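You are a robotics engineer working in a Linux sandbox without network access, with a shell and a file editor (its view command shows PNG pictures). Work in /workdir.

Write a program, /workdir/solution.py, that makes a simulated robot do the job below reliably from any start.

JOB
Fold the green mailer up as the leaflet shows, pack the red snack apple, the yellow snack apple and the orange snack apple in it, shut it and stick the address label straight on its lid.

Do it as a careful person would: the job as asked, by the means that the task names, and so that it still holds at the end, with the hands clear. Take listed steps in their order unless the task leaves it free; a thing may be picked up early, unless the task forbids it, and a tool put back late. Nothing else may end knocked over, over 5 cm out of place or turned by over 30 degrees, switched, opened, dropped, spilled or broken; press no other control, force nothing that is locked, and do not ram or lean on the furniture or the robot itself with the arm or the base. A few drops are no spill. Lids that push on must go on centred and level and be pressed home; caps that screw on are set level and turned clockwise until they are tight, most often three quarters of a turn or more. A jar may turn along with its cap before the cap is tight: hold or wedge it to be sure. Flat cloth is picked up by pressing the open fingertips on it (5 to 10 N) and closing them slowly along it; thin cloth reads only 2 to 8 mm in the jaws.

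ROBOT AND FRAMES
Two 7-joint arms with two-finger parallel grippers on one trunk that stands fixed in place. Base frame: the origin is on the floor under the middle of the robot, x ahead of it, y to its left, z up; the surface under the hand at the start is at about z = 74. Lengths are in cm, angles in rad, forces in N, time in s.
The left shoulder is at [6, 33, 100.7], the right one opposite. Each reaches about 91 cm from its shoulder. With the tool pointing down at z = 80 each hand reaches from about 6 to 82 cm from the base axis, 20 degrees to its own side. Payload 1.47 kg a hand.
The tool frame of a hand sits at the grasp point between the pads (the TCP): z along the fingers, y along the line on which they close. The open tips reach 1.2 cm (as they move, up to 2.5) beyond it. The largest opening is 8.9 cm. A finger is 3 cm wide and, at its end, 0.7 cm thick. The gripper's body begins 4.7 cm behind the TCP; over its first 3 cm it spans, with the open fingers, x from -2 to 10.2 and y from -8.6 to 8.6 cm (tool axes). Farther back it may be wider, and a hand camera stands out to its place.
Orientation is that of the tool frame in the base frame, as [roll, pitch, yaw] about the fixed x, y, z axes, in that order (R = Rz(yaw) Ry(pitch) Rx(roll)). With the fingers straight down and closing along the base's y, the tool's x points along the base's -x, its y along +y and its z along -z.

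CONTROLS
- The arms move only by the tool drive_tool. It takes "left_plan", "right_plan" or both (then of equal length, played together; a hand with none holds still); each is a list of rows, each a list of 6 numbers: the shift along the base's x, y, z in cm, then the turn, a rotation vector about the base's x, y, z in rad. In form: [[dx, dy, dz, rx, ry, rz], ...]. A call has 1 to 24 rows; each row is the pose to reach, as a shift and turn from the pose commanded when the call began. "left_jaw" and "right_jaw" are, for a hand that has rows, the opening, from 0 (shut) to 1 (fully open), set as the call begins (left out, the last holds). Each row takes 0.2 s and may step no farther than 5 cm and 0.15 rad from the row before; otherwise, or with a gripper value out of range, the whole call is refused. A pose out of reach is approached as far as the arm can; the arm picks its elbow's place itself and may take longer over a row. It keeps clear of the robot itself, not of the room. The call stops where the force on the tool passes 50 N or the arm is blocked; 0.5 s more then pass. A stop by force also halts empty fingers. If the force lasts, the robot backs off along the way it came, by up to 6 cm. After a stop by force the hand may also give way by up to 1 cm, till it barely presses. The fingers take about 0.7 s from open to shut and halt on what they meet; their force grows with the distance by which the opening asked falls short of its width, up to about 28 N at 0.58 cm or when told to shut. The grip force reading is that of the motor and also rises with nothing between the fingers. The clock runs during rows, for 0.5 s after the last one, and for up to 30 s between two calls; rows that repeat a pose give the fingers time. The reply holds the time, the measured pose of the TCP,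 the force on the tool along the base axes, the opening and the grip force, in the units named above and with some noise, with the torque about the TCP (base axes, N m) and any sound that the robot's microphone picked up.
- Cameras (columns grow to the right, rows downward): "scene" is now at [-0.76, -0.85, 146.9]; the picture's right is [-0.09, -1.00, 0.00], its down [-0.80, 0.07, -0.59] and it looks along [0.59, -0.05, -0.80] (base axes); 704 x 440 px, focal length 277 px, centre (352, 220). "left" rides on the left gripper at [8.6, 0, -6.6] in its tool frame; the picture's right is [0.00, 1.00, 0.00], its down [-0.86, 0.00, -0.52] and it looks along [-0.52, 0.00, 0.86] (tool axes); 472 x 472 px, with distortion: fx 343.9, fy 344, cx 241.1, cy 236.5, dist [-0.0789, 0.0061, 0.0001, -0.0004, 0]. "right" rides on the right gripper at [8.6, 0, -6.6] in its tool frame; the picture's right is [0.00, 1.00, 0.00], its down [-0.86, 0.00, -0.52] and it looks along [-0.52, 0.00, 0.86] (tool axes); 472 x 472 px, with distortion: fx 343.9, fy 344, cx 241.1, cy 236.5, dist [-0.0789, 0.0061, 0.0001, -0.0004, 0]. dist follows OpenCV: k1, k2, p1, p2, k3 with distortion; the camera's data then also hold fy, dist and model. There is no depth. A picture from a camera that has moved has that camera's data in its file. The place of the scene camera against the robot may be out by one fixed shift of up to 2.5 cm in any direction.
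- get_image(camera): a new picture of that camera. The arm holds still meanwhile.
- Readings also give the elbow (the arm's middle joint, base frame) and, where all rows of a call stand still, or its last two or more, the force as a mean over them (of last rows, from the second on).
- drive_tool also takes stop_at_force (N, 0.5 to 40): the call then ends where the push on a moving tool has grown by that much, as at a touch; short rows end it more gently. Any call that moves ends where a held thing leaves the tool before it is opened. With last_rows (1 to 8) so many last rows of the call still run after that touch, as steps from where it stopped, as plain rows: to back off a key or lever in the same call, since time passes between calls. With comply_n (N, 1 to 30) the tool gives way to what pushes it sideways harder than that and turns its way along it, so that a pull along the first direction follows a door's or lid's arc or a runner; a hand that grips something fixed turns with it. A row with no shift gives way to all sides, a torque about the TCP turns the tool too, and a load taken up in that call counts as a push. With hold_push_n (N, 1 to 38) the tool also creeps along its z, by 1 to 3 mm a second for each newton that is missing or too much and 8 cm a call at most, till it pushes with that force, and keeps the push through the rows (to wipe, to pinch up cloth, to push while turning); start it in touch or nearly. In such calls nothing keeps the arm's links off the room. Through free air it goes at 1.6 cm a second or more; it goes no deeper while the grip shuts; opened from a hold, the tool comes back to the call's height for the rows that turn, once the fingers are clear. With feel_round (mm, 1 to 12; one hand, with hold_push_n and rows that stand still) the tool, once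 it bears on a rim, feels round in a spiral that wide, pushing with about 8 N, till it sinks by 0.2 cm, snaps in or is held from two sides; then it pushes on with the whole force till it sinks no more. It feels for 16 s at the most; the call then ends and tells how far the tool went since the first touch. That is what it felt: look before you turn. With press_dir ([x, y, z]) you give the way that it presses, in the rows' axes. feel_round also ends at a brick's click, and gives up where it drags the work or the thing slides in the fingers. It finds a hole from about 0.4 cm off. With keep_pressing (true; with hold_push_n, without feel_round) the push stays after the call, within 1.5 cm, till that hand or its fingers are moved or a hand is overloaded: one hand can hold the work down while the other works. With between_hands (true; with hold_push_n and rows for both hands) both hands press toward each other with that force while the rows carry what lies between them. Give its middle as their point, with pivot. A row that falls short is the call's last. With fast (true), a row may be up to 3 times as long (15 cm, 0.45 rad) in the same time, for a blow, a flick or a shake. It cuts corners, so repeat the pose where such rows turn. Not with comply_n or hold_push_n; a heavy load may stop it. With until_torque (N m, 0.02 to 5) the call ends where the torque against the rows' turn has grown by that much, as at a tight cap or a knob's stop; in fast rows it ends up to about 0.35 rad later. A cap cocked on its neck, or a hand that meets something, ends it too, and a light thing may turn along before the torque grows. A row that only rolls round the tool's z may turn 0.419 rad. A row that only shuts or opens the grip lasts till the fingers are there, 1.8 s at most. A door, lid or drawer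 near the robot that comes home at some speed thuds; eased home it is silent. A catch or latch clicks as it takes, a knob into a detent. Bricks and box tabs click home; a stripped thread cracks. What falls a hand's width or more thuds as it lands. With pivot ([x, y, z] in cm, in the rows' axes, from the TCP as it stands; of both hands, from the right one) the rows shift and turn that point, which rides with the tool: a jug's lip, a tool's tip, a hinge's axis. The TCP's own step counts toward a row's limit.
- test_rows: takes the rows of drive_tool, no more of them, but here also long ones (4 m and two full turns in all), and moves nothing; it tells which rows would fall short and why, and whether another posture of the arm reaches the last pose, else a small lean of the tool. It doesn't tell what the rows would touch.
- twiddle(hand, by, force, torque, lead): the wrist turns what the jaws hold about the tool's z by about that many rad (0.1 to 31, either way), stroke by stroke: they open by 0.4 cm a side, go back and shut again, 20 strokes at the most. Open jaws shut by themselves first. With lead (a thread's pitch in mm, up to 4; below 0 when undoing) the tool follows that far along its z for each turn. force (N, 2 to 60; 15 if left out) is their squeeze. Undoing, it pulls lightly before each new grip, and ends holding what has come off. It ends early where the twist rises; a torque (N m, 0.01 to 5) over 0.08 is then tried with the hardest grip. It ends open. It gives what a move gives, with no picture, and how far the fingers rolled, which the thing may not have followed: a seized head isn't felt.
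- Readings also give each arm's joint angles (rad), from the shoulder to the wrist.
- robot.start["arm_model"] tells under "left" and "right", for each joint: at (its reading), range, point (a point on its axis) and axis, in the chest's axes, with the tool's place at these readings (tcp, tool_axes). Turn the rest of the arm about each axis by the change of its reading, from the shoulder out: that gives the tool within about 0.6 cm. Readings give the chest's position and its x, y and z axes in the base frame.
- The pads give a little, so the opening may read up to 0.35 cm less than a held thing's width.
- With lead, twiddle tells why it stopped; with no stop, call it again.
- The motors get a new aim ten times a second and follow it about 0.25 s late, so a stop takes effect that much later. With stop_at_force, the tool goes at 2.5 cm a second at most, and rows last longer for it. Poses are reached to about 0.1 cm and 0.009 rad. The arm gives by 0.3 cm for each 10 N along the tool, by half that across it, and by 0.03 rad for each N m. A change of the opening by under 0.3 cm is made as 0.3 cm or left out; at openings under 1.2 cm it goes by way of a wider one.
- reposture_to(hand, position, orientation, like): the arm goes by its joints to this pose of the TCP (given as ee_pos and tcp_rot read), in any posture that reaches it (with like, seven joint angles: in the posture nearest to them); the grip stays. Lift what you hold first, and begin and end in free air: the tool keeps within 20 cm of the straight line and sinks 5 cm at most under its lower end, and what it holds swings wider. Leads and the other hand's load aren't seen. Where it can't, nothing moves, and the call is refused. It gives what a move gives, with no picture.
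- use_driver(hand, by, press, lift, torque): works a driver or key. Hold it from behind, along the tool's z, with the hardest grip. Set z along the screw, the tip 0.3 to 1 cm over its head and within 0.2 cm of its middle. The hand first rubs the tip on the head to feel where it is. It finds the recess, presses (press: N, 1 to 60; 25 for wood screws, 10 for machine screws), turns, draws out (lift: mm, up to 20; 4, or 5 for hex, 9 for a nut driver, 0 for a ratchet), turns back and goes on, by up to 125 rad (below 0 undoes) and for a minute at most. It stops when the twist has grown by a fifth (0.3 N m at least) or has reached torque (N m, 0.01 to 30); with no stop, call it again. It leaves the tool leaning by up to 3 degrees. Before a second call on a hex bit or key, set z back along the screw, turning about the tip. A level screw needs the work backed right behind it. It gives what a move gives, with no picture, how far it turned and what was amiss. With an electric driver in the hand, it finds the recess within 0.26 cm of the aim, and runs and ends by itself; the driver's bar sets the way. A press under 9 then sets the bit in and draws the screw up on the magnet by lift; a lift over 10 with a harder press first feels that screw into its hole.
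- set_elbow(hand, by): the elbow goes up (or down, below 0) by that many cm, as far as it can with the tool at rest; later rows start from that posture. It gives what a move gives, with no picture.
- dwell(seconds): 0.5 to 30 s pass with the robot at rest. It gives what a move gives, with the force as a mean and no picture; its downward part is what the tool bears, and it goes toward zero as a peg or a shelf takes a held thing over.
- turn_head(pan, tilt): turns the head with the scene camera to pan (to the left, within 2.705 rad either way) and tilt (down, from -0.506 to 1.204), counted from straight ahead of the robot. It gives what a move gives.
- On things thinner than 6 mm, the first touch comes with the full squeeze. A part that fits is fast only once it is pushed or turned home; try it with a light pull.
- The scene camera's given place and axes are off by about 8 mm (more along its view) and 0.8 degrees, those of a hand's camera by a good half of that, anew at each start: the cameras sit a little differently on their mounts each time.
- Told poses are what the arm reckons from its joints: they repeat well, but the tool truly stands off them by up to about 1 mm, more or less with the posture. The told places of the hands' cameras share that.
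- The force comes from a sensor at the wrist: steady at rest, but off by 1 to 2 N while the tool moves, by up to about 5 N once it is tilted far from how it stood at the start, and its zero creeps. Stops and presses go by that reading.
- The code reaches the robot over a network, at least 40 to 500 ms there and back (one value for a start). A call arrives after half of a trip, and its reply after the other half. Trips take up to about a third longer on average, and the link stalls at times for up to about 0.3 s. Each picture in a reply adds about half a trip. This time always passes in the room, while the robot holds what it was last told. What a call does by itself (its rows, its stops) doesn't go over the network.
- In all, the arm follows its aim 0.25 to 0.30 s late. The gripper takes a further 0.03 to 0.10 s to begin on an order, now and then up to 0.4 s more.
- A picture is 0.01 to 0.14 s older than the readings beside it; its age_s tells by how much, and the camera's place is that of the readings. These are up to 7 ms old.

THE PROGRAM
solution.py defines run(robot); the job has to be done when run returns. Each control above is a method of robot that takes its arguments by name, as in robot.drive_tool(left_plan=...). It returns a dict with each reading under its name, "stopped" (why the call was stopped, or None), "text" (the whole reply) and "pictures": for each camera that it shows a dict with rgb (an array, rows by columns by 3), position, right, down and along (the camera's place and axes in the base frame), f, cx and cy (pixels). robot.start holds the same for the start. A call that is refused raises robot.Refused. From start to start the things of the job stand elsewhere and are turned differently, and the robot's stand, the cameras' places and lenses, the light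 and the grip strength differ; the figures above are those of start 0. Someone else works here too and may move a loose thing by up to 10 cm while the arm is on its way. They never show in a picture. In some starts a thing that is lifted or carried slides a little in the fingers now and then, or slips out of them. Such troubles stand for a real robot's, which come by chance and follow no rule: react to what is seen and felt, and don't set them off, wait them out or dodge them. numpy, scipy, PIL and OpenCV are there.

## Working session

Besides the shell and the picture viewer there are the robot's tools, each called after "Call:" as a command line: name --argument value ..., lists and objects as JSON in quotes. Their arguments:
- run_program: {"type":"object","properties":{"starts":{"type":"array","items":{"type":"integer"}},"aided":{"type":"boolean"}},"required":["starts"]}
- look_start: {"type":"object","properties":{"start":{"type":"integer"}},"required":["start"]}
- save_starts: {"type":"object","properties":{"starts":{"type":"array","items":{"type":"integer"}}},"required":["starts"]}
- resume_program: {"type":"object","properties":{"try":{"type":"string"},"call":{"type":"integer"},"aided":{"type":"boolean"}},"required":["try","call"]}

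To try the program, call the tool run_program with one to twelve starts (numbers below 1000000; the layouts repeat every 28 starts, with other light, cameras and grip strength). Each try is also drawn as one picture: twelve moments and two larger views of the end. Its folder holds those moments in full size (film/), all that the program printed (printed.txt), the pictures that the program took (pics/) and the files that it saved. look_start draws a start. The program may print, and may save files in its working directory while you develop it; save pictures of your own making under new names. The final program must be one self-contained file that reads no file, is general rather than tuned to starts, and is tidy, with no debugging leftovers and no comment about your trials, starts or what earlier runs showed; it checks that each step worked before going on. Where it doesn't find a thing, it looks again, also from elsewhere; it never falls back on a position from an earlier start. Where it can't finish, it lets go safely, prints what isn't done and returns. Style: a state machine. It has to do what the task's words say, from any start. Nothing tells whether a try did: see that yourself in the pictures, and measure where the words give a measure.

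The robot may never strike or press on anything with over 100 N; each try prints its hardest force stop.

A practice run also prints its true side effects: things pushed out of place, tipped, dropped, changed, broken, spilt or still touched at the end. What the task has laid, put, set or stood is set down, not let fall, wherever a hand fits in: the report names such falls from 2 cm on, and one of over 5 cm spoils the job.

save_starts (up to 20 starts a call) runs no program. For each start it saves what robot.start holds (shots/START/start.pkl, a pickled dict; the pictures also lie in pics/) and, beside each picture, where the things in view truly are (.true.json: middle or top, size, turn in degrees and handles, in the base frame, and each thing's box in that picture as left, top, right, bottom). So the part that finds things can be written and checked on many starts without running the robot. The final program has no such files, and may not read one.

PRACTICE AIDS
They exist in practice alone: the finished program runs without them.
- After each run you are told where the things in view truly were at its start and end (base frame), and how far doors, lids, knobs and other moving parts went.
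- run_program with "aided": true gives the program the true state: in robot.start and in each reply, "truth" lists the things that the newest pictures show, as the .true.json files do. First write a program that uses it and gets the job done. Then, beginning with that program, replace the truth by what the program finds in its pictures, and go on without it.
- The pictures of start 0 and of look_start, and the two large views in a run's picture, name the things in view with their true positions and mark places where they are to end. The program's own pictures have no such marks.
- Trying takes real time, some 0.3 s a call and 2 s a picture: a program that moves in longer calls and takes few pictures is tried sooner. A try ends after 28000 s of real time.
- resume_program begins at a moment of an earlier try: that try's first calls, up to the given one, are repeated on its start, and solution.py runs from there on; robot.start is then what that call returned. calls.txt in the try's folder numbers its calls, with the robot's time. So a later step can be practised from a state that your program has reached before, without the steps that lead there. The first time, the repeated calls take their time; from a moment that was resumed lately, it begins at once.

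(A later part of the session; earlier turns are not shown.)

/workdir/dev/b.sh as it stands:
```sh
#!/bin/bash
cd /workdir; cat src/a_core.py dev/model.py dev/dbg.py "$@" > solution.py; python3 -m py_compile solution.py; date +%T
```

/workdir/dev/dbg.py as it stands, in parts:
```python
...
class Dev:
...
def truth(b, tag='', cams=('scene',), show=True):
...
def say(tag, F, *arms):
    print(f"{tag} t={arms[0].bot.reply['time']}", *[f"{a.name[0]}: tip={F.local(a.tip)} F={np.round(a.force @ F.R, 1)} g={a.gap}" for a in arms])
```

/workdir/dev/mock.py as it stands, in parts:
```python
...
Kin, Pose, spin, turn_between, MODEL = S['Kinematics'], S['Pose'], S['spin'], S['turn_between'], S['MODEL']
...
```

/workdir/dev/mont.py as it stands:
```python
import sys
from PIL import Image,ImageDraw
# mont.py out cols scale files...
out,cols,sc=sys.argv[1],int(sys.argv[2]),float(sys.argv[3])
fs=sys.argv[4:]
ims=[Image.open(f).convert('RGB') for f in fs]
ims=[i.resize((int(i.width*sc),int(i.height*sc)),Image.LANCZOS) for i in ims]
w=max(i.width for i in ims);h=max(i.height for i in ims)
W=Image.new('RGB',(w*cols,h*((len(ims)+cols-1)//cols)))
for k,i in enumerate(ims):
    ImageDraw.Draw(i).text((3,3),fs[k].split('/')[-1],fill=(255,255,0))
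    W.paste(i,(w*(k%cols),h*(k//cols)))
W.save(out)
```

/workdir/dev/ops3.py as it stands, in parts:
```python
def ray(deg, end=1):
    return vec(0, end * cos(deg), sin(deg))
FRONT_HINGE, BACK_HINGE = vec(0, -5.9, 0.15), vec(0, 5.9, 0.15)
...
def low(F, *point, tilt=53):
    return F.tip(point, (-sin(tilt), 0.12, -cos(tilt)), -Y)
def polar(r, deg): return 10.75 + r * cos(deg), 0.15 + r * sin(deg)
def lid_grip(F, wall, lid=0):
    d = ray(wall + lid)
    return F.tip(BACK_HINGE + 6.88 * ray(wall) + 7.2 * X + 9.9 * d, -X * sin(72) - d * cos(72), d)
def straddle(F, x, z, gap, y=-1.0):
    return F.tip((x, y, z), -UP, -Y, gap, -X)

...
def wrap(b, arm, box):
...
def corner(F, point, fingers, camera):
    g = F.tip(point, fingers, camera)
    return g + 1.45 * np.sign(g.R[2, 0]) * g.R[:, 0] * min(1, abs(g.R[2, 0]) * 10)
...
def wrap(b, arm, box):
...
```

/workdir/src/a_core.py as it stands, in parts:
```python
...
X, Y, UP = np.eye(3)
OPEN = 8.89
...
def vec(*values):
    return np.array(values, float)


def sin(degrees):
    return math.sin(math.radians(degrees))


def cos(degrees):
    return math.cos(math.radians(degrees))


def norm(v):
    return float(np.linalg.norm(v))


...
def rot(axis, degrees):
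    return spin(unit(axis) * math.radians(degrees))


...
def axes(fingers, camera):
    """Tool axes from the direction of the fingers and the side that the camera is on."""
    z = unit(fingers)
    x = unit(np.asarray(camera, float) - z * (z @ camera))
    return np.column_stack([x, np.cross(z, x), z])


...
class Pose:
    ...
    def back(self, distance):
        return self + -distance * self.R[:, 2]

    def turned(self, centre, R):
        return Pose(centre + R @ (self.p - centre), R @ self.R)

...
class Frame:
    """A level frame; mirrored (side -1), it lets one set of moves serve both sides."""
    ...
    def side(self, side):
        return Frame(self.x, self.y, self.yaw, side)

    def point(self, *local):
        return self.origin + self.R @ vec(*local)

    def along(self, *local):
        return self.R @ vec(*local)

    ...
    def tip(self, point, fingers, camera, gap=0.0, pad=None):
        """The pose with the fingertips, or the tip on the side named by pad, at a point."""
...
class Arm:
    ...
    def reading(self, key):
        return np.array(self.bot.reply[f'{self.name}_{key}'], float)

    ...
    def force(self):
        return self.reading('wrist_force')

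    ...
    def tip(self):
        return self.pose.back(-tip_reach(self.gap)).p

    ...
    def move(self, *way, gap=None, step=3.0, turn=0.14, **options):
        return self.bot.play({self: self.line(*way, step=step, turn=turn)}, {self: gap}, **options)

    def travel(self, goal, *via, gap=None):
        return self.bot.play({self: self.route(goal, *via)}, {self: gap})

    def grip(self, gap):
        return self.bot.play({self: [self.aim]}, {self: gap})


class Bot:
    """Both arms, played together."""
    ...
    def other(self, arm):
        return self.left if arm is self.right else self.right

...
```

View /workdir/dev/m.png

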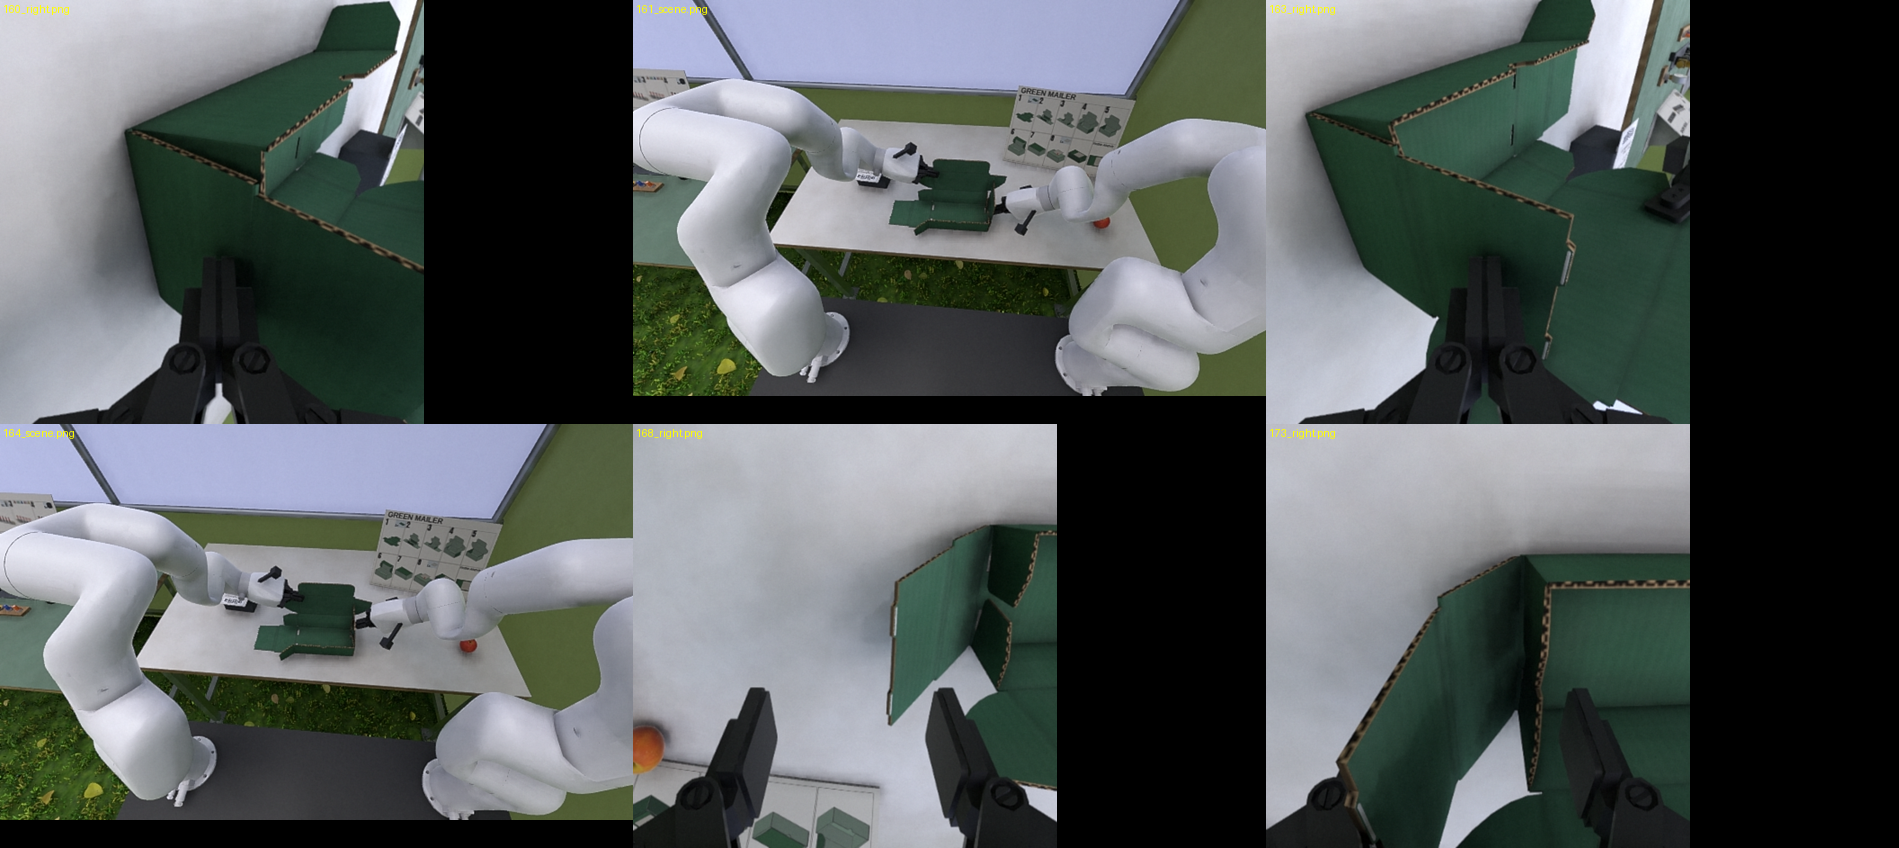

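```bash
cd /workdir
awk '$2>=217 && $2<=226' runs/032_start7/calls.txt | tr '\n' ';'
cat >> dev/ops3.py <<'EOF'
def upright(b, arm, box, a0):
    F = box.side(arm.side); lid = lambda a: np.interp(a, (52, 89), (0, 8))
    arm.move(*[lid_grip(F, a, lid(a)) + -0.1 * UP for a in np.linspace(a0, 89, 7)[1:]], step=1.5)
    for _ in range(4):
        miss = 11 - arm.force[2]
        if abs(miss) < 2.5: break
        arm.move(arm.aim + -UP * np.clip(miss / 40, -0.25, 0.25))
    hinge = F.point(*(BACK_HINGE + 6.88 * ray(89)))
    arm.move(arm.aim.turned(hinge, rot(box.along(1, 0, 0), -6)), turn=0.04); say('upright', F, arm)
def nudge(b, arm, box):
    F = box.side(arm.side)
    arm.move(low(F, 19, -10, 7), low(F, 7, -10, 5.5)); arm.move(low(F, 7, -7.1, 5.5), step=1); truth(b, 'nudged', (arm.name,))
    arm.move(low(F, 7, -10, 5.5), low(F, 20, -9, 7)); truth(b, 'after nudge', (arm.name,))
def raise_flap(b, arm, box):
    F = box.side(arm.side); o = b.other(arm); g = o.aim
    arm.move(low(F, 27, 0, 7))
    o.move(g + 4.0 * UP, step=1.5)
    arm.move(low(F, 26.5, 0, 1.0), low(F, 23.6, 0, 1.0))
    o.move(g, step=1.5)
    upright(b, o, box, 52); truth(b, 'upright', (arm.name, 'scene'))
    way = [low(F, x, -1.0, z) for r, a in ((12.9, 15), (12.8, 27), (12.4, 38), (12, 50), (12, 62), (12, 74), (12, 83), (12, 88.5)) for x, z in [polar(r, a)]]
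    arm.move(*way, step=1.2); say('up', F, *b.arms); truth(b, 'up', (arm.name,))
def curl(b, arm, box):
    F = box.side(arm.side)
    way = [low(F, x, -1.0, z) for x, z in ((10.0, 12.2), (8.3, 11.6), (6.5, 9.9), (5.7, 7.9), (5.7, 6.3))]
    for w in way:
        arm.move(w, step=1.2); say('curl', F, *b.arms)
        if max(norm(a.force) for a in b.arms) > 18: break
    truth(b, 'curl', (arm.name, 'scene'))
    arm.move(low(F, 6.5, -1.5, 11), low(F, 11, -1.5, 15), low(F, 18, -1.5, 17))
EOF
cat > dev/r.py <<'EOF'
def run(robot):
    b = Bot(Dev(robot)); L, R = b.arms
    box = Frame(48.4, 0.1, -90)
    nudge(b, R, box)
    raise_flap(b, R, box)
    curl(b, R, box)
    wrap(b, R, box)
EOF
dev/b.sh dev/ops3.py dev/r.py
```

```text
111 217.2 s drive_tool;112 217.4 s get_image;113 219.9 s drive_tool;114 220.1 s get_image;115 221.6 s drive_tool;116 223.0 s drive_tool;117 223.3 s get_image;118 225.0 s drive_tool;10:48:27
```

Call:
resume_program --try "runs/032_start7" --call 113 --aided true

```text
start 7: the program crashed; ended at 276 s after 35 calls; force stops 0; side effects: apple mailer lid is still touched; apple mailer flap is still touched; apple mailer left dust is still touched; apple mailer right side is still touched; apple mailer right roll is still touched; apple mailer right inner is still touched; picture: runs/033_start7/film.png
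truly, at the start (base frame, cm): green mailer middle [48.4, 3.6, 74.1], turned -105.0 degrees; snack apple middle [48.2, -34.5, 76.5], turned -3.0 degrees; green mailer inside top [48.8, 3.5, 74.3], turned -105.0 degrees; snack apple middle [62.7, -37.9, 76.6], turned -105.0 degrees; snack apple middle [61.9, -20.2, 76.6], turned -143.0 degrees; address label middle [60.8, 35.2, 81.5], turned -94.0 degrees; green mailer front wall middle [39.4, 6.0, 74.1], turned to 0.0 degrees (shut 90.0, open 0.0); green mailer left front ear middle [42.8, 18.2, 74.1], turned to -0.0 degrees (shut 90.0, open 0.0); green mailer left outer wall middle [52.0, 16.9, 74.1], turned to -0.0 degrees (shut 90.0, open 0.0); green mailer back wall middle [57.4, 1.1, 74.1], turned to -0.0 degrees (shut 90.0, open 0.0); green mailer left wall top middle [53.0, 20.5, 74.1], turned to 0.0 degrees (shut 90.0, open 0.0); green mailer left back ear middle [60.6, 13.3, 74.1], turned to 0.0 degrees (shut 90.0, open 0.0); green mailer right inner wall middle [42.8, -17.0, 74.1], turned to 0.0 degrees (shut 90.0, open 0.0); green mailer right front ear middle [36.2, -6.2, 74.1], turned to -0.0 degrees (shut 90.0, open 0.0); green mailer left inner wall middle [54.0, 24.1, 74.1], turned to 0.0 degrees (shut 90.0, open 0.0); green mailer right outer wall middle [44.8, -9.7, 74.1], turned to -0.0 degrees (shut 90.0, open 0.0)
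truly, at the end (base frame, cm): green mailer middle [48.3, 0.2, 74.1], turned -91.0 degrees; snack apple middle [48.0, -49.0, 76.5], turned -2.0 degrees; green mailer inside top [48.7, 0.2, 74.3], turned -91.0 degrees; snack apple middle [57.9, -49.1, 76.6], turned -105.0 degrees; snack apple middle [68.0, -47.0, 76.6], turned -143.0 degrees; address label middle [60.8, 35.2, 81.5], turned -94.0 degrees; green mailer right inner wall middle [48.2, -7.2, 81.2], turned to 23.1 degrees (shut 90.0, open 0.0); green mailer right wall top middle [48.2, -10.9, 81.1], turned to 77.3 degrees (shut 90.0, open 0.0); green mailer left lid wing middle [54.3, 11.9, 86.8], turned to 0.4 degrees (shut 90.0, open 0.0); green mailer right outer wall middle [48.2, -10.7, 77.6], turned to 80.5 degrees (shut 90.0, open 0.0); green mailer right front ear middle [45.0, -9.7, 77.4], turned to 91.0 degrees (shut 90.0, open 0.0); green mailer right back ear middle [51.6, -9.6, 77.5], turned to 95.0 degrees (shut 90.0, open 0.0); green mailer right lid wing middle [54.1, -11.6, 86.8], turned to -0.4 degrees (shut 90.0, open 0.0); green mailer tuck flap middle [53.9, 0.2, 95.6], turned to 0.5 degrees (shut 90.0, open 0.0); green mailer lid middle [54.2, 0.2, 86.8], turned to 3.6 degrees (shut 90.0, open 0.0); green mailer front wall middle [42.5, 0.3, 77.6], turned to 92.3 degrees (shut 90.0, open 0.0)
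truly, parts that move: green mailer front wall turns from 90 (shut) to 0 (open) degrees: 0 at the start, 0 to 93.2 on the way, 92.3 at the end; green mailer left front ear turns from 90 (shut) to 0 (open) degrees: -0 at the start, -40.9 to -0 on the way, -37.7 at the end; green mailer left outer wall turns from 90 (shut) to 0 (open) degrees: -0 at the start, -0 to 0.6 on the way, 0.3 at the end; green mailer back wall turns from 90 (shut) to 0 (open) degrees: -0 at the start, -0 to 89.7 on the way, 88 at the end; green mailer left wall top turns from 90 (shut) to 0 (open) degrees: 0 at the start, -0.2 to 0 on the way, -0.2 at the end; green mailer left back ear turns from 90 (shut) to 0 (open) degrees: 0 at the start, 0 to 0.1 on the way, 0.1 at the end; green mailer right inner wall turns from 90 (shut) to 0 (open) degrees: 0 at the start, 0 to 23.5 on the way, 23.1 at the end; green mailer right front ear turns from 90 (shut) to 0 (open) degrees: -0 at the start, -40.9 to 172 on the way, 91 at the end
ANG nudged (48.6, 0.1, 74.2, -90.0, 0) RbackE=95 RfrontE=91 back=52 front=92
ANG after nudge (48.4, 0.1, 74.2, -90.0, 1) RbackE=95 RfrontE=91 back=52
upright t=240.5 l: tip=[ 7.2   5.89 16.88] F=[-1.   0.3  8.8] g=0.33
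ANG upright (48.3, 0.2, 74.1, -91.0, 0) RbackE=95 RfrontE=91 Rinner=4 Router=8 Rtop=4 back=88 lid=4
up t=246.2 l: tip=[-7.2   5.84 16.88] F=[0.4 0.5 8.5] g=0.33 r: tip=[11.12 -0.95 12.19] F=[0.3 0.1 0. ] g=0.0
ANG up (48.2, 0.2, 74.1, -91.0, 0) RbackE=95 RfrontE=91 Rinner=6 Router=82 Rtop=6 back=88 lid=4
curl t=247.5 l: tip=[-7.2   5.84 16.88] F=[0.4 0.2 8.8] g=0.33 r: tip=[10.05 -0.94 12.17] F=[ 0.6 -0.2  0.2] g=0.0
curl t=248.7 l: tip=[-7.18  5.83 16.9 ] F=[0.5 0.2 8.9] g=0.33 r: tip=[ 8.36 -0.96 11.58] F=[ 1.7 -0.5  1.1] g=0.0
curl t=250.1 l: tip=[-7.18  5.82 16.9 ] F=[0.4 0.1 9.2] g=0.33 r: tip=[ 6.62 -0.93  9.95] F=[1.8 1.6 1.8] g=0.0
curl t=251.3 l: tip=[-7.18  5.82 16.9 ] F=[0.9 0.5 8.6] g=0.33 r: tip=[ 5.87 -0.95  8.01] F=[1.9 0.2 5. ] g=0.0
curl t=252.5 l: tip=[-7.21  5.75 16.91] F=[0.3 0.8 7.4] g=0.33 r: tip=[ 5.86 -0.93  7.97] F=[  9.2 -14.9  45.1] g=0.0
ANG curl (48.2, 0.2, 74.1, -91.0, 0) RbackE=95 RfrontE=91 Rinner=22 Router=90 Rtop=70 back=88 front=92 lid=3
ANG before (48.2, 0.2, 74.1, -91.0, 0) LfrontE=-38 Rinner=9 Router=49 Rtop=36 back=88 lid=4
over t=273.3 l: tip=[-7.19  5.8  16.89] F=[ 1.1 -0.2  2.5] g=0.33 r: tip=[ 9.21 -0.86  7.25] F=[-1.3 -2.   6.9] g=6.63
ANG over (48.2, 0.2, 74.1, -91.0, 0) RbackE=95 RfrontE=91 Rinner=20 Router=80 Rtop=80 front=92 lid=4
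Traceback (most recent call last):
  File "solution.py", line 470, in run
    wrap(b, R, box)
    ~~~~^^^^^^^^^^^
  File "solution.py", line 430, in wrap
    arm.move(straddle(F, 10.5 - g + 0.4, z, g), gap=g, step=0.5); say(f'g{g}', F, arm)
    ~~~~~~~~^^^^^^^^^^^^^^^^^^^^^^^^^^^^^^^^^^^^^^^^^^^^^^^^^^^^
  File "solution.py", line 223, in move
    return self.bot.play({self: self.line(*way, step=step, turn=turn)}, {self: gap}, **options)
           ~~~~~~~~~~~~~^^^^^^^^^^^^^^^^^^^^^^^^^^^^^^^^^^^^^^^^^^^^^^^^^^^^^^^^^^^^^^^^^^^^^^^
  File "solution.py", line 264, in play
    raise Trouble(stopped or f'the {short[0]} arm fell short')
<run_path>.Trouble: the right arm fell short
```

```bash
cd /workdir; d=runs/033_start7; python3 dev/mont.py dev/m.png 3 1.0 $(ls $d/pics/*right.png | tail -3); cat $d/calls.txt | sed -n '114,135p' | tr '\n' ';'
```

```text
114 222.7 s drive_tool;115 224.1 s drive_tool;116 224.3 s get_image;117 226.5 s drive_tool;118 226.7 s get_image;119 228.6 s drive_tool;120 229.9 s drive_tool;121 231.5 s drive_tool;122 232.9 s drive_tool;123 236.1 s drive_tool;124 237.1 s drive_tool;125 238.1 s drive_tool;126 239.1 s drive_tool;127 240.5 s drive_tool;128 240.7 s get_image;129 241.1 s get_image;130 246.2 s drive_tool;131 246.4 s get_image;132 247.5 s drive_tool;133 248.7 s drive_tool;134 250.1 s drive_tool;135 251.3 s drive_tool;
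```

View /workdir/dev/m.png

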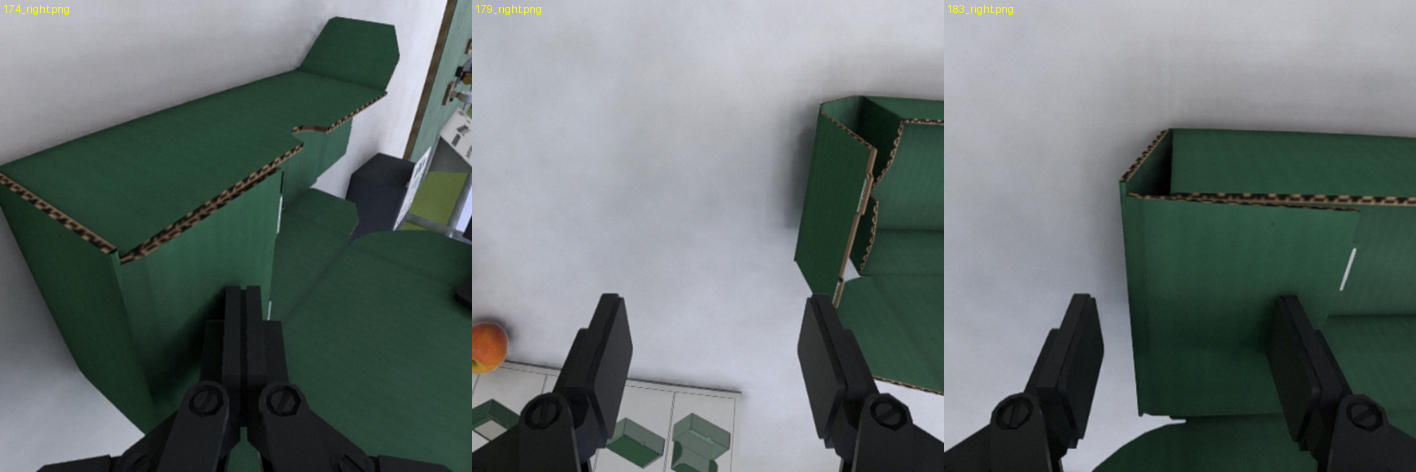

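```bash
cd /workdir
sed -i 's/low(F, 7, -7.1, 5.5)/low(F, 7, -7.65, 5.5)/' dev/ops3.py; dev/b.sh dev/ops3.py dev/r.py
```

```text
10:54:36
```

Call:
resume_program --try "runs/032_start7" --call 113 --aided true

```text
start 7: the program ran to its end; ended at 287 s after 48 calls; force stops 0; side effects: apple mailer lid is still touched; apple mailer flap is still touched; apple mailer left dust is still touched; picture: runs/034_start7/film.png
truly, at the start (base frame, cm): green mailer middle [48.4, 3.6, 74.1], turned -105.0 degrees; snack apple middle [48.2, -34.5, 76.5], turned -3.0 degrees; green mailer inside top [48.8, 3.5, 74.3], turned -105.0 degrees; snack apple middle [62.7, -37.9, 76.6], turned -105.0 degrees; snack apple middle [61.9, -20.2, 76.6], turned -143.0 degrees; address label middle [60.8, 35.2, 81.5], turned -94.0 degrees; green mailer front wall middle [39.4, 6.0, 74.1], turned to 0.0 degrees (shut 90.0, open 0.0); green mailer left front ear middle [42.8, 18.2, 74.1], turned to -0.0 degrees (shut 90.0, open 0.0); green mailer left outer wall middle [52.0, 16.9, 74.1], turned to -0.0 degrees (shut 90.0, open 0.0); green mailer back wall middle [57.4, 1.1, 74.1], turned to -0.0 degrees (shut 90.0, open 0.0); green mailer left wall top middle [53.0, 20.5, 74.1], turned to 0.0 degrees (shut 90.0, open 0.0); green mailer left back ear middle [60.6, 13.3, 74.1], turned to 0.0 degrees (shut 90.0, open 0.0); green mailer right inner wall middle [42.8, -17.0, 74.1], turned to 0.0 degrees (shut 90.0, open 0.0); green mailer right front ear middle [36.2, -6.2, 74.1], turned to -0.0 degrees (shut 90.0, open 0.0); green mailer left inner wall middle [54.0, 24.1, 74.1], turned to 0.0 degrees (shut 90.0, open 0.0); green mailer right outer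 wall middle [44.8, -9.7, 74.1], turned to -0.0 degrees (shut 90.0, open 0.0)
truly, at the end (base frame, cm): green mailer middle [48.2, -0.2, 74.2], turned -90.0 degrees; snack apple middle [48.0, -49.0, 76.5], turned -2.0 degrees; green mailer inside top [48.6, -0.3, 74.4], turned -90.0 degrees; snack apple middle [57.9, -49.1, 76.6], turned -105.0 degrees; snack apple middle [68.0, -47.0, 76.6], turned -143.0 degrees; address label middle [60.8, 35.2, 81.5], turned -94.0 degrees; green mailer left lid wing middle [54.2, 11.6, 86.8], turned to -0.3 degrees (shut 90.0, open 0.0); green mailer right lid wing middle [54.1, -12.0, 86.9], turned to -0.4 degrees (shut 90.0, open 0.0); green mailer right inner wall middle [48.1, -11.7, 82.1], turned to 39.2 degrees (shut 90.0, open 0.0); green mailer tuck flap middle [53.9, -0.1, 95.7], turned to 0.5 degrees (shut 90.0, open 0.0); green mailer lid middle [54.2, -0.2, 86.9], turned to 3.7 degrees (shut 90.0, open 0.0); green mailer right wall top middle [48.1, -14.7, 80.0], turned to 58.6 degrees (shut 90.0, open 0.0); green mailer right front ear middle [44.8, -10.3, 77.6], turned to 88.9 degrees (shut 90.0, open 0.0); green mailer right outer wall middle [48.1, -12.7, 77.0], turned to 51.5 degrees (shut 90.0, open 0.0); green mailer left back ear middle [54.2, 12.4, 77.4], turned to 0.1 degrees (shut 90.0, open 0.0); green mailer front wall middle [42.2, -0.2, 77.6], turned to 88.9 degrees (shut 90.0, open 0.0)
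truly, parts that move: green mailer front wall turns from 90 (shut) to 0 (open) degrees: 0 at the start, 0 to 88.9 on the way, 88.9 at the end; green mailer left front ear turns from 90 (shut) to 0 (open) degrees: -0 at the start, -0 to -0 on the way, -0 at the end; green mailer left outer wall turns from 90 (shut) to 0 (open) degrees: -0 at the start, -0 to 0.4 on the way, 0.3 at the end; green mailer back wall turns from 90 (shut) to 0 (open) degrees: -0 at the start, -0 to 89.6 on the way, 88 at the end; green mailer left wall top turns from 90 (shut) to 0 (open) degrees: 0 at the start, 0 to 0 on the way, 0 at the end; green mailer left back ear turns from 90 (shut) to 0 (open) degrees: 0 at the start, 0 to 0.1 on the way, 0.1 at the end; green mailer right inner wall turns from 90 (shut) to 0 (open) degrees: 0 at the start, 0 to 72.5 on the way, 39.2 at the end; green mailer right front ear turns from 90 (shut) to 0 (open) degrees: -0 at the start, -0 to 91.1 on the way, 88.9 at the end
ANG nudged (48.5, 0.1, 74.2, -90.0, 0) RbackE=95 RfrontE=91 front=89
ANG after nudge (48.5, 0.1, 74.2, -90.0, 0) RbackE=95 RfrontE=91 back=52
upright t=239.5 l: tip=[ 7.2   5.85 16.89] F=[-0.8 -0.2  8.8] g=0.33
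ANG upright (48.3, 0.2, 74.2, -91.0, 0) RbackE=95 RfrontE=91 Rinner=4 Router=8 Rtop=4 back=88 lid=4
up t=245.2 l: tip=[-7.2   5.83 16.89] F=[ 0.3 -0.1  9. ] g=0.33 r: tip=[11.13 -0.92 12.17] F=[ 0.7  0.2 -0.2] g=0.0
ANG up (48.2, 0.2, 74.1, -91.0, 0) RbackE=95 RfrontE=91 Rinner=6 Router=82 Rtop=7 lid=4
curl t=246.6 l: tip=[-7.2   5.83 16.89] F=[0.5 0.2 8.6] g=0.33 r: tip=[10.05 -1.   12.18] F=[ 0.7 -0.2  0.2] g=0.0
curl t=247.8 l: tip=[-7.2   5.82 16.89] F=[ 0.4 -0.1  8.7] g=0.33 r: tip=[ 8.4  -0.95 11.62] F=[1.7 0.1 1. ] g=0.0
curl t=249.2 l: tip=[-7.2   5.82 16.89] F=[ 0.5 -0.   8.8] g=0.33 r: tip=[ 6.66 -0.94  9.94] F=[1.2 1.1 2.3] g=0.0
curl t=250.3 l: tip=[-7.2   5.82 16.89] F=[0.2 0.2 8.5] g=0.33 r: tip=[ 5.8  -0.95  7.92] F=[ 1.  -0.8  3. ] g=0.0
curl t=251.5 l: tip=[-7.2   5.81 16.89] F=[ 0.3 -0.   8.8] g=0.33 r: tip=[ 5.71 -0.94  6.46] F=[-0.4  0.2  5.1] g=0.0
ANG curl (48.2, 0.2, 74.1, -91.0, 0) RbackE=95 RfrontE=91 Rinner=21 Router=90 Rtop=100 back=88 front=89 lid=4
ANG before (48.2, 0.2, 74.1, -91.0, 0) Rinner=7 Router=50 Rtop=52 back=88 lid=3
over t=271.7 l: tip=[-7.19  5.81 16.89] F=[0.4 0.2 9. ] g=0.33 r: tip=[ 9.31 -0.98  5.34] F=[-0.5  0.1  2.6] g=6.57
ANG over (48.2, 0.2, 74.1, -91.0, 0) RbackE=91 RfrontE=91 Rinner=18 Router=90 Rtop=99 back=88 front=89 lid=4
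g5.5 t=273.8 r: tip=[ 8.24 -0.95  4.67] F=[-0.1 -0.6  2.1] g=5.49
g4.7 t=275.0 r: tip=[ 8.53 -0.95  3.85] F=[-1.9 -0.1  1.9] g=4.71
ANG  (48.2, 0.2, 74.1, -91.0, 0) RfrontE=90 Rinner=35 Router=90 Rtop=100 back=88 front=89 lid=4
g3.9 t=276.9 r: tip=[ 8.96 -0.94  3.53] F=[-3.2  1.   0.3] g=3.96
g3.1 t=277.8 r: tip=[ 9.31 -0.87  3.41] F=[-3.3  0.3 -0.2] g=3.12
g2.3 t=279.4 r: tip=[ 9.63 -0.9   3.42] F=[-4.7  0.7 -0.7] g=2.4
ANG  (48.3, 0.0, 74.2, -90.0, 0) RfrontE=90 Rinner=64 Router=89 Rtop=98 back=88 front=89 lid=4
g1.6 t=281.3 r: tip=[ 9.79 -0.93  3.49] F=[-6.6 -0.1  1.3] g=2.07
shut t=282.3 l: tip=[-6.8   5.73 16.89] F=[5.1 0.1 8.5] g=0.33 r: tip=[ 9.88 -0.87  3.5 ] F=[-3.4  0.5  3.4] g=1.95
ANG shut (48.3, -0.4, 74.2, -90.0, 0) RfrontE=90 Rinner=72 Router=89 Rtop=92 back=88 front=89 lid=4
ANG left alone (48.2, -0.3, 74.2, -90.0, 0) RfrontE=89 Rinner=39 Router=52 Rtop=59 front=89 lid=4
```

```bash
cd /workdir; d=runs/034_start7; ls $d/pics/*right.png | tail -4; python3 dev/mont.py dev/m.png 2 1.6 $(ls $d/pics/*right.png | tail -3 | head -2); awk '$2>=268' $d/calls.txt | tr '\n' ';'
```

```text
runs/034_start7/pics/186_right.png
runs/034_start7/pics/190_right.png
runs/034_start7/pics/193_right.png
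runs/034_start7/pics/197_right.png
144 271.7 s drive_tool;145 271.9 s get_image;146 272.3 s get_image;147 273.8 s drive_tool;148 275.0 s drive_tool;149 275.2 s get_image;150 276.9 s drive_tool;151 277.8 s drive_tool;152 279.4 s drive_tool;153 279.6 s get_image;154 281.3 s drive_tool;155 282.3 s drive_tool;156 282.5 s get_image;157 282.9 s get_image;158 284.6 s drive_tool;159 286.2 s drive_tool;160 286.4 s get_image;161 286.8 s get_image;
```

View /workdir/dev/m.png

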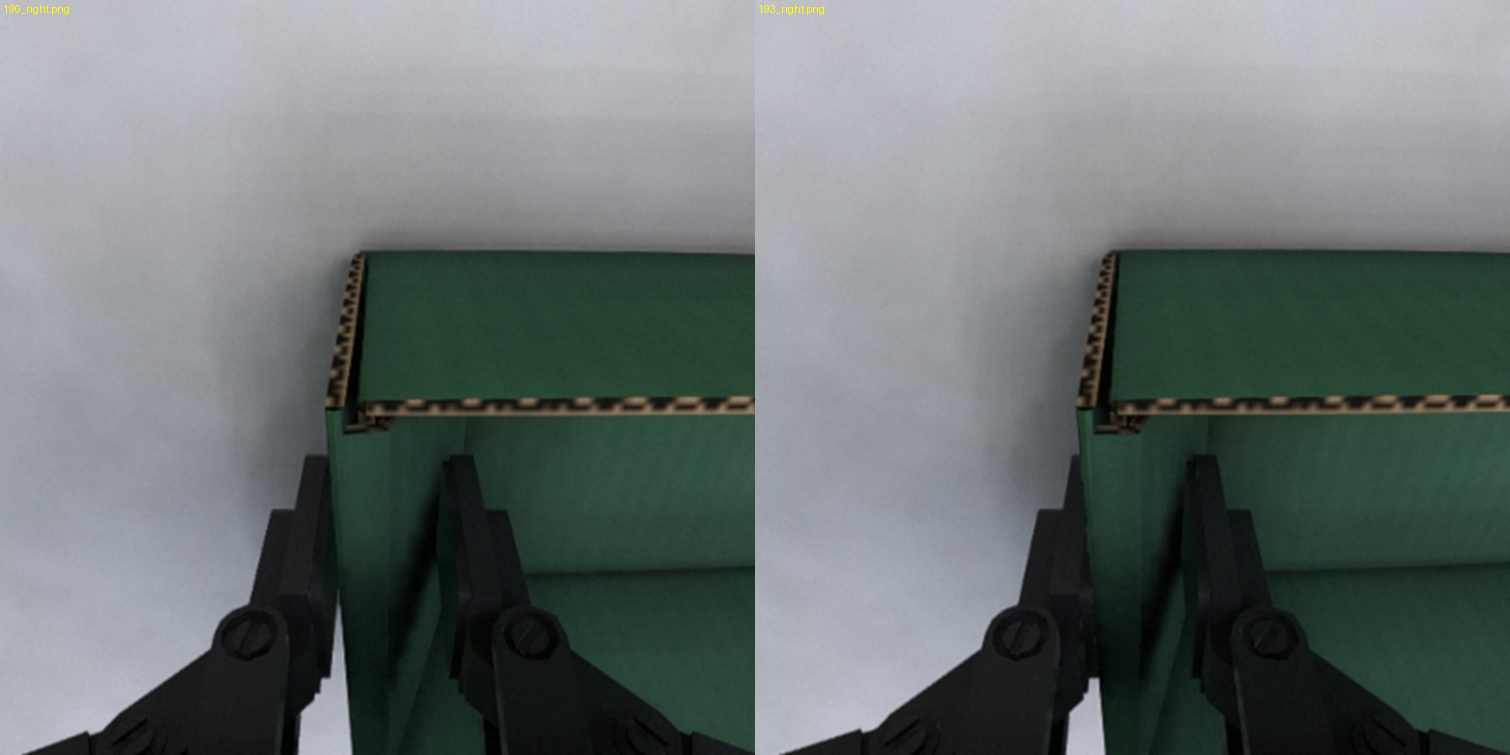

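```bash
cd /workdir
cat > dev/r.py <<'EOF'
def run(robot):
    b = Bot(Dev(robot)); L, R = b.arms
    box = F = Frame(48.25, 0.2, -90.6)
    R.move(straddle(F, 10.6 - 3.2, 3.2, 3.2), gap=3.2); R.move(straddle(F, 10.6 - 3.8, 2.0, 3.8), gap=3.8); R.move(straddle(F, 10.6 - 3.8, 0.9, 3.8)); say('deep', F, R); truth(b, '', ('right',))
    for g in (3.3, 2.8, 2.3, 1.8, 1.3):
        R.move(straddle(F, 10.6 - g, 0.9, g), gap=g); say(g, F, L, R); print('   ', R.reading('gripper_force')); truth(b, '', ('right',))
    R.move(straddle(F, 10, 0.9, 0), gap=0); say('shut', F, L, R); truth(b, '', ('right',))
    R.grip(4); R.move(R.aim + 10 * UP); truth(b, 'left alone', ('right', 'scene'))
EOF
dev/b.sh dev/ops3.py dev/r.py
```

```text
10:59:24
```

Call:
resume_program --try "runs/034_start7" --call 151 --aided true

```text
start 7: the program ran to its end; ended at 297 s after 20 calls; force stops 0; side effects: apple mailer lid is still touched; apple mailer flap is still touched; apple mailer left dust is still touched; picture: runs/035_start7/film.png
truly, at the start (base frame, cm): green mailer middle [48.4, 3.6, 74.1], turned -105.0 degrees; snack apple middle [48.2, -34.5, 76.5], turned -3.0 degrees; green mailer inside top [48.8, 3.5, 74.3], turned -105.0 degrees; snack apple middle [62.7, -37.9, 76.6], turned -105.0 degrees; snack apple middle [61.9, -20.2, 76.6], turned -143.0 degrees; address label middle [60.8, 35.2, 81.5], turned -94.0 degrees; green mailer front wall middle [39.4, 6.0, 74.1], turned to 0.0 degrees (shut 90.0, open 0.0); green mailer left front ear middle [42.8, 18.2, 74.1], turned to -0.0 degrees (shut 90.0, open 0.0); green mailer left outer wall middle [52.0, 16.9, 74.1], turned to -0.0 degrees (shut 90.0, open 0.0); green mailer back wall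 middle [57.4, 1.1, 74.1], turned to -0.0 degrees (shut 90.0, open 0.0); green mailer left wall top middle [53.0, 20.5, 74.1], turned to 0.0 degrees (shut 90.0, open 0.0); green mailer left back ear middle [60.6, 13.3, 74.1], turned to 0.0 degrees (shut 90.0, open 0.0); green mailer right inner wall middle [42.8, -17.0, 74.1], turned to 0.0 degrees (shut 90.0, open 0.0); green mailer right front ear middle [36.2, -6.2, 74.1], turned to -0.0 degrees (shut 90.0, open 0.0); green mailer left inner wall middle [54.0, 24.1, 74.1], turned to 0.0 degrees (shut 90.0, open 0.0); green mailer right outer wall middle [44.8, -9.7, 74.1], turned to -0.0 degrees (shut 90.0, open 0.0)
truly, at the end (base frame, cm): green mailer middle [48.3, 0.0, 74.1], turned -90.0 degrees; snack apple middle [48.0, -49.0, 76.5], turned -2.0 degrees; green mailer inside top [48.7, 0.0, 74.3], turned -90.0 degrees; snack apple middle [57.9, -49.1, 76.6], turned -105.0 degrees; snack apple middle [68.0, -47.0, 76.6], turned -143.0 degrees; address label middle [60.8, 35.2, 81.5], turned -94.0 degrees; green mailer left lid wing middle [54.3, 11.8, 86.8], turned to 0.0 degrees (shut 90.0, open 0.0); green mailer right wall top middle [48.2, -10.0, 81.1], turned to 79.2 degrees (shut 90.0, open 0.0); green mailer right lid wing middle [54.2, -11.8, 86.8], turned to -0.4 degrees (shut 90.0, open 0.0); green mailer right inner wall middle [48.2, -9.6, 77.8], turned to 100.1 degrees (shut 90.0, open 0.0); green mailer right outer wall middle [48.2, -10.3, 77.6], turned to 89.7 degrees (shut 90.0, open 0.0); green mailer right front ear middle [44.9, -10.0, 77.5], turned to 89.5 degrees (shut 90.0, open 0.0); green mailer tuck flap middle [54.0, 0.0, 95.6], turned to 0.4 degrees (shut 90.0, open 0.0); green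 mailer lid middle [54.3, 0.0, 86.8], turned to 3.7 degrees (shut 90.0, open 0.0); green mailer left back ear middle [54.3, 12.6, 77.5], turned to 0.1 degrees (shut 90.0, open 0.0); green mailer front wall middle [42.3, 0.1, 77.6], turned to 88.9 degrees (shut 90.0, open 0.0)
truly, parts that move: green mailer front wall turns from 90 (shut) to 0 (open) degrees: 0 at the start, 0 to 88.9 on the way, 88.9 at the end; green mailer left front ear turns from 90 (shut) to 0 (open) degrees: -0 at the start, -0 to -0 on the way, -0 at the end; green mailer left outer wall turns from 90 (shut) to 0 (open) degrees: -0 at the start, -0 to 0.4 on the way, 0.3 at the end; green mailer back wall turns from 90 (shut) to 0 (open) degrees: -0 at the start, -0 to 89.6 on the way, 88.1 at the end; green mailer left wall top turns from 90 (shut) to 0 (open) degrees: 0 at the start, 0 to 0 on the way, 0 at the end; green mailer left back ear turns from 90 (shut) to 0 (open) degrees: 0 at the start, 0 to 0.1 on the way, 0.1 at the end; green mailer right inner wall turns from 90 (shut) to 0 (open) degrees: 0 at the start, 0 to 108.2 on the way, 100.1 at the end; green mailer right front ear turns from 90 (shut) to 0 (open) degrees: -0 at the start, -0 to 91.1 on the way, 89.5 at the end
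deep t=281.3 r: tip=[ 8.77 -1.02  0.94] F=[-1.   0.1  1.7] g=3.81
ANG  (48.3, 0.0, 74.1, -90.0, 0) RbackE=90 RfrontE=90 Rinner=57 Router=89 Rtop=98 back=88 front=89 lid=4
3.3 t=283.3 l: tip=[-7.07  5.87 16.9 ] F=[ 2.  -0.1  9. ] g=0.27 r: tip=[ 9.06 -1.04  0.88] F=[-1.4 -0.2  0. ] g=3.33
    1.0
ANG  (48.3, 0.0, 74.2, -90.0, 0) RbackE=90 RfrontE=90 Rinner=62 Router=89 Rtop=98 back=88 front=89 lid=4
2.8 t=285.2 l: tip=[-7.07  5.87 16.9 ] F=[ 1.9 -0.2  8.9] g=0.27 r: tip=[ 9.12 -1.09  0.9 ] F=[-4.3  0.5  0.1] g=2.91
    5.0
ANG  (48.3, 0.0, 74.2, -90.0, 0) RbackE=90 RfrontE=90 Rinner=65 Router=89 Rtop=97 back=88 front=89 lid=4
2.3 t=287.1 l: tip=[-7.06  5.87 16.9 ] F=[ 2.2 -0.2  8.7] g=0.27 r: tip=[ 9.43 -1.07  1.  ] F=[-3.7 -0.1  1.6] g=2.31
    2.5
ANG  (48.3, 0.0, 74.1, -90.0, 0) RbackE=90 RfrontE=90 Rinner=84 Router=89 Rtop=83 back=88 front=89 lid=4
1.8 t=288.9 l: tip=[-7.07  5.88 16.9 ] F=[ 1.7 -0.1  8.7] g=0.27 r: tip=[ 9.94 -1.14  0.9 ] F=[-0.2 -0.2 -0.3] g=1.83
    0.2
ANG  (48.3, 0.0, 74.1, -90.0, 0) RbackE=90 RfrontE=90 Rinner=107 Router=90 Rtop=70 front=89 lid=4
1.3 t=290.9 l: tip=[-7.07  5.88 16.9 ] F=[ 2.  -0.2  8.8] g=0.33 r: tip=[ 9.91 -1.06  0.91] F=[-3.   0.6 -0.6] g=1.29
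    1.3
ANG  (48.3, 0.0, 74.2, -90.0, 0) RbackE=90 RfrontE=90 Rinner=108 Router=90 Rtop=70 front=89 lid=4
shut t=292.4 l: tip=[-7.06  5.88 16.9 ] F=[1.7 0.4 8.8] g=0.33 r: tip=[10.05 -1.11  0.91] F=[-1.5 -1.9  2.2] g=0.96
ANG  (48.3, 0.0, 74.1, -90.0, 0) RbackE=90 RfrontE=90 Rinner=108 Router=90 Rtop=72 front=89 lid=4
ANG left alone (48.3, 0.0, 74.2, -90.0, 0) RbackE=90 RfrontE=90 Rinner=100 Router=90 Rtop=79 front=89 lid=4
```

```bash
cd /workdir
cat > dev/ops4.py <<'EOF'
def ray(deg, end=1):
    return vec(0, end * cos(deg), sin(deg))
FRONT_HINGE, BACK_HINGE = vec(0, -5.9, 0.15), vec(0, 5.9, 0.15)
def low(F, *point, tilt=53):
    return F.tip(point, (-sin(tilt), 0.12, -cos(tilt)), -Y)
def polar(r, deg): return 10.75 + r * cos(deg), 0.15 + r * sin(deg)
def lid_grip(F, wall, lid=0):
    d = ray(wall + lid)
    return F.tip(BACK_HINGE + 6.88 * ray(wall) + 7.0 * X + 9.9 * d, -X * sin(72) - d * cos(72), d)
def straddle(F, x, z, gap, y=-1.0):
    return F.tip((x, y, z), -UP, -Y, gap, -X)
def down(x, y, z, camera=(0, -1, 0)):
    return Pose((x, y, z), axes(-UP, vec(*camera)))
def park(b, arm, at, to):
    arm.travel(down(*at, 92), gap=OPEN)
    arm.move(down(*at, 76.8)); arm.grip(0)
    arm.move(down(*at, 85), down(*to, 85), down(*to, 76.9), step=4); arm.grip(7.5); arm.move(down(*to, 88), step=4.5)
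def ear_pose(F, end, wall, ear, radius=3.8, off=0.0):
    d, n = ray(wall, end), ray(wall + 90, end)
    along, outward = X * cos(ear) + n * sin(ear), X * sin(ear) - n * cos(ear)
    late = np.interp(ear, (40, 130), (0, 1))
    rise = np.interp(ear, (0, 45), (3.2, 3.8)) if end > 0 else 2.0
    fingers = vec(-sin(53), 0.0 if end > 0 else -0.15 * late, -cos(53))
    R = axes(fingers, -Y)
    half = 1.5 * abs(R[:, 0] @ outward) + 0.7 * abs(R[:, 1] @ outward)
    return F.tip(vec(10, 5.9 * end, 0.15) + rise * d + radius * along + (0.15 + half + off) * outward, fingers, -Y)
def hold_lid(b, arm, box, wall, lid=0):
    F = box.side(arm.side); g = lid_grip(F, wall, lid)
    arm.travel(g.back(8) + 3 * UP, gap=7)
    arm.move(g.back(6), g); arm.grip(0); say('lid', F, arm)
def let_go(b, arm):
    arm.grip(4); arm.move(arm.aim.back(9), arm.aim.back(12) + 4 * UP)
def shift(b, arm, goal, wall, lid=0):
    arm.move(lid_grip(goal.side(arm.side), wall, lid), step=1.5)
def upright(b, arm, box, a0):
    F = box.side(arm.side); lid = lambda a: np.interp(a, (a0, 89), (0, 8))
    arm.move(*[lid_grip(F, a, lid(a)) + -0.1 * UP for a in np.linspace(a0, 89, 7)[1:]], step=1.5)
    for _ in range(4):
        miss = 11 - arm.force[2]
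        if abs(miss) < 2.5: break
        arm.move(arm.aim + -UP * np.clip(miss / 40, -0.25, 0.25))
    hinge = F.point(*(BACK_HINGE + 6.88 * ray(89)))
    arm.move(arm.aim.turned(hinge, rot(box.along(1, 0, 0), -6)), turn=0.04); say('upright', F, arm)
def flat_ears(b, arm, box, back):
    F = box.side(arm.side)
    arm.travel(low(F, 17, -13, 12), gap=0)
    arm.move(low(F, 13, -12.8, 2.2), low(F, 13.2, -9, 2.2))
    arm.move(*[ear_pose(F, -1, 90, e) for e in range(0, 166, 15)], ear_pose(F, -1, 90, 178), step=1.4)
    arm.move(ear_pose(F, -1, 90, 180, off=-0.6), step=0.4, stop_at_force=5); say('front flat', F, *b.arms); truth(b, '', (arm.name,))
    arm.move(*[ear_pose(F, -1, 90, e) for e in (165, 140, 115, 90, 70)], low(F, 18, -1, 6), low(F, 18.5, 11.5, 4.5), low(F, 13.6, 11.2, 1.4))
    arm.move(*[ear_pose(F, 1, back, e) for e in range(0, 166, 15)], ear_pose(F, 1, back, 178), step=1.4)
    arm.move(ear_pose(F, 1, back, 180, off=-0.3), step=0.4, stop_at_force=5); say('back flat', F, *b.arms); truth(b, '', (arm.name,))
    arm.move(*[ear_pose(F, 1, back, e) for e in (165, 140, 115, 90, 70)], low(F, 20, 3, 9)); truth(b, 'rest', (arm.name,))
def nudge(b, arm, box):
    F = box.side(arm.side)
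    arm.move(low(F, 19, -10, 7), low(F, 7, -10, 5.5)); arm.move(low(F, 7, -7.8, 5.5), step=1); truth(b, 'nudged', (arm.name,))
    arm.move(low(F, 7, -10, 5.5), low(F, 20, -9, 7))
def raise_flap(b, arm, box, wall):
    F = box.side(arm.side); o = b.other(arm); g = o.aim
    arm.travel(low(F, 27, 0, 7), gap=0)
    o.move(g + 4.0 * UP, step=1.5); truth(b, 'lifted', (arm.name,))
    arm.move(low(F, 26.5, 0, 1.0), low(F, 23.6, 0, 1.0))
    o.move(g, step=1.5)
    upright(b, o, box, wall); truth(b, 'upright', (arm.name, 'scene'))
    way = [low(F, x, -1.0, z) for r, a in ((12.9, 15), (12.8, 27), (12.4, 38), (12, 50), (12, 62), (12, 74), (12, 83), (12, 88.5)) for x, z in [polar(r, a)]]
    way += [low(F, x, -1.0, z) for x, z in ((10.0, 12.2), (8.3, 11.6), (6.5, 9.9), (5.7, 8.3))]
    arm.move(*way, step=1.4)
    arm.move(low(F, 5.7, -1, 6.3), step=1.0, stop_at_force=15); say('curl', F, *b.arms); truth(b, 'curl', (arm.name,))
    arm.move(low(F, 6.5, -1.5, 11), low(F, 11, -1.5, 15), low(F, 18, -1.5, 17))
def wrap(b, arm, box):
    F = box.side(arm.side); g = 6.5
    arm.travel(straddle(F, 18, 17, g), gap=g)
    arm.move(straddle(F, 16, 10.5, g), straddle(F, 12, 9.8, g))
    arm.move(*[straddle(F, x, z, g) for x, z in ((9.2, 9.4), (7.2, 8.2), (6.1, 6.4), (6, 5.3))], step=1.0)
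    for g, z in ((5.5, 4.4), (4.7, 3.4), (4.0, 2.2), (3.8, 0.9)):
        arm.move(straddle(F, 10.7 - g, z, g), gap=g, step=0.7)
    say('deep', F, *b.arms); truth(b, '', (arm.name,))
    for g in (3.0, 2.3, 1.6):
        arm.move(straddle(F, 10.6 - g, 0.9, g), gap=g); print(b.reply['text'][-120:].replace('\n', '|'))
    arm.move(straddle(F, 10, 0.9, 0), gap=0); say('shut', F, *b.arms)
    arm.grip(4); arm.move(arm.aim + 10 * UP, arm.aim + F.along(8, -4, 20)); truth(b, 'left alone', (arm.name, 'scene'))
EOF
cat > dev/r.py <<'EOF'
def run(robot):
    b = Bot(Dev(robot)); L, R = b.arms
    box = Frame(48.3, -0.1, -90)
    R.move(R.aim + 8 * UP)
    for at, to in (((48.2, -34.5), (48, -52)), ((62.7, -37.9), (58, -52)), ((61.9, -20.2), (67, -49))): park(b, R, at, to)
    hold_lid(b, R, box, 52)
    box = Frame(48, -9, -90); shift(b, R, box, 52); truth(b, 'H1')
    flat_ears(b, L, box, 52)
    hold_lid(b, L, box, 52); let_go(b, R)
    box = Frame(48, 0, -90); shift(b, L, box, 52); truth(b, 'H2')
    flat_ears(b, R, box, 52); nudge(b, R, box); raise_flap(b, R, box, 52); wrap(b, R, box)
    L.move(lid_grip(box.side(-1), 85, 2), step=1.0); say('eased', box, L)
    hold_lid(b, R, box, 85, 2); let_go(b, L)
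    box = Frame(48, -9, -90); shift(b, R, box, 85, 2); truth(b, 'H3', ('scene', 'left'))
    raise_flap(b, L, box, 85); wrap(b, L, box)
    let_go(b, R); truth(b, 'box', ('scene', 'left', 'right'))
EOF
dev/b.sh dev/ops4.py dev/r.py; python3 dev/mock.py | grep '#'
```

```text
11:10:54
```

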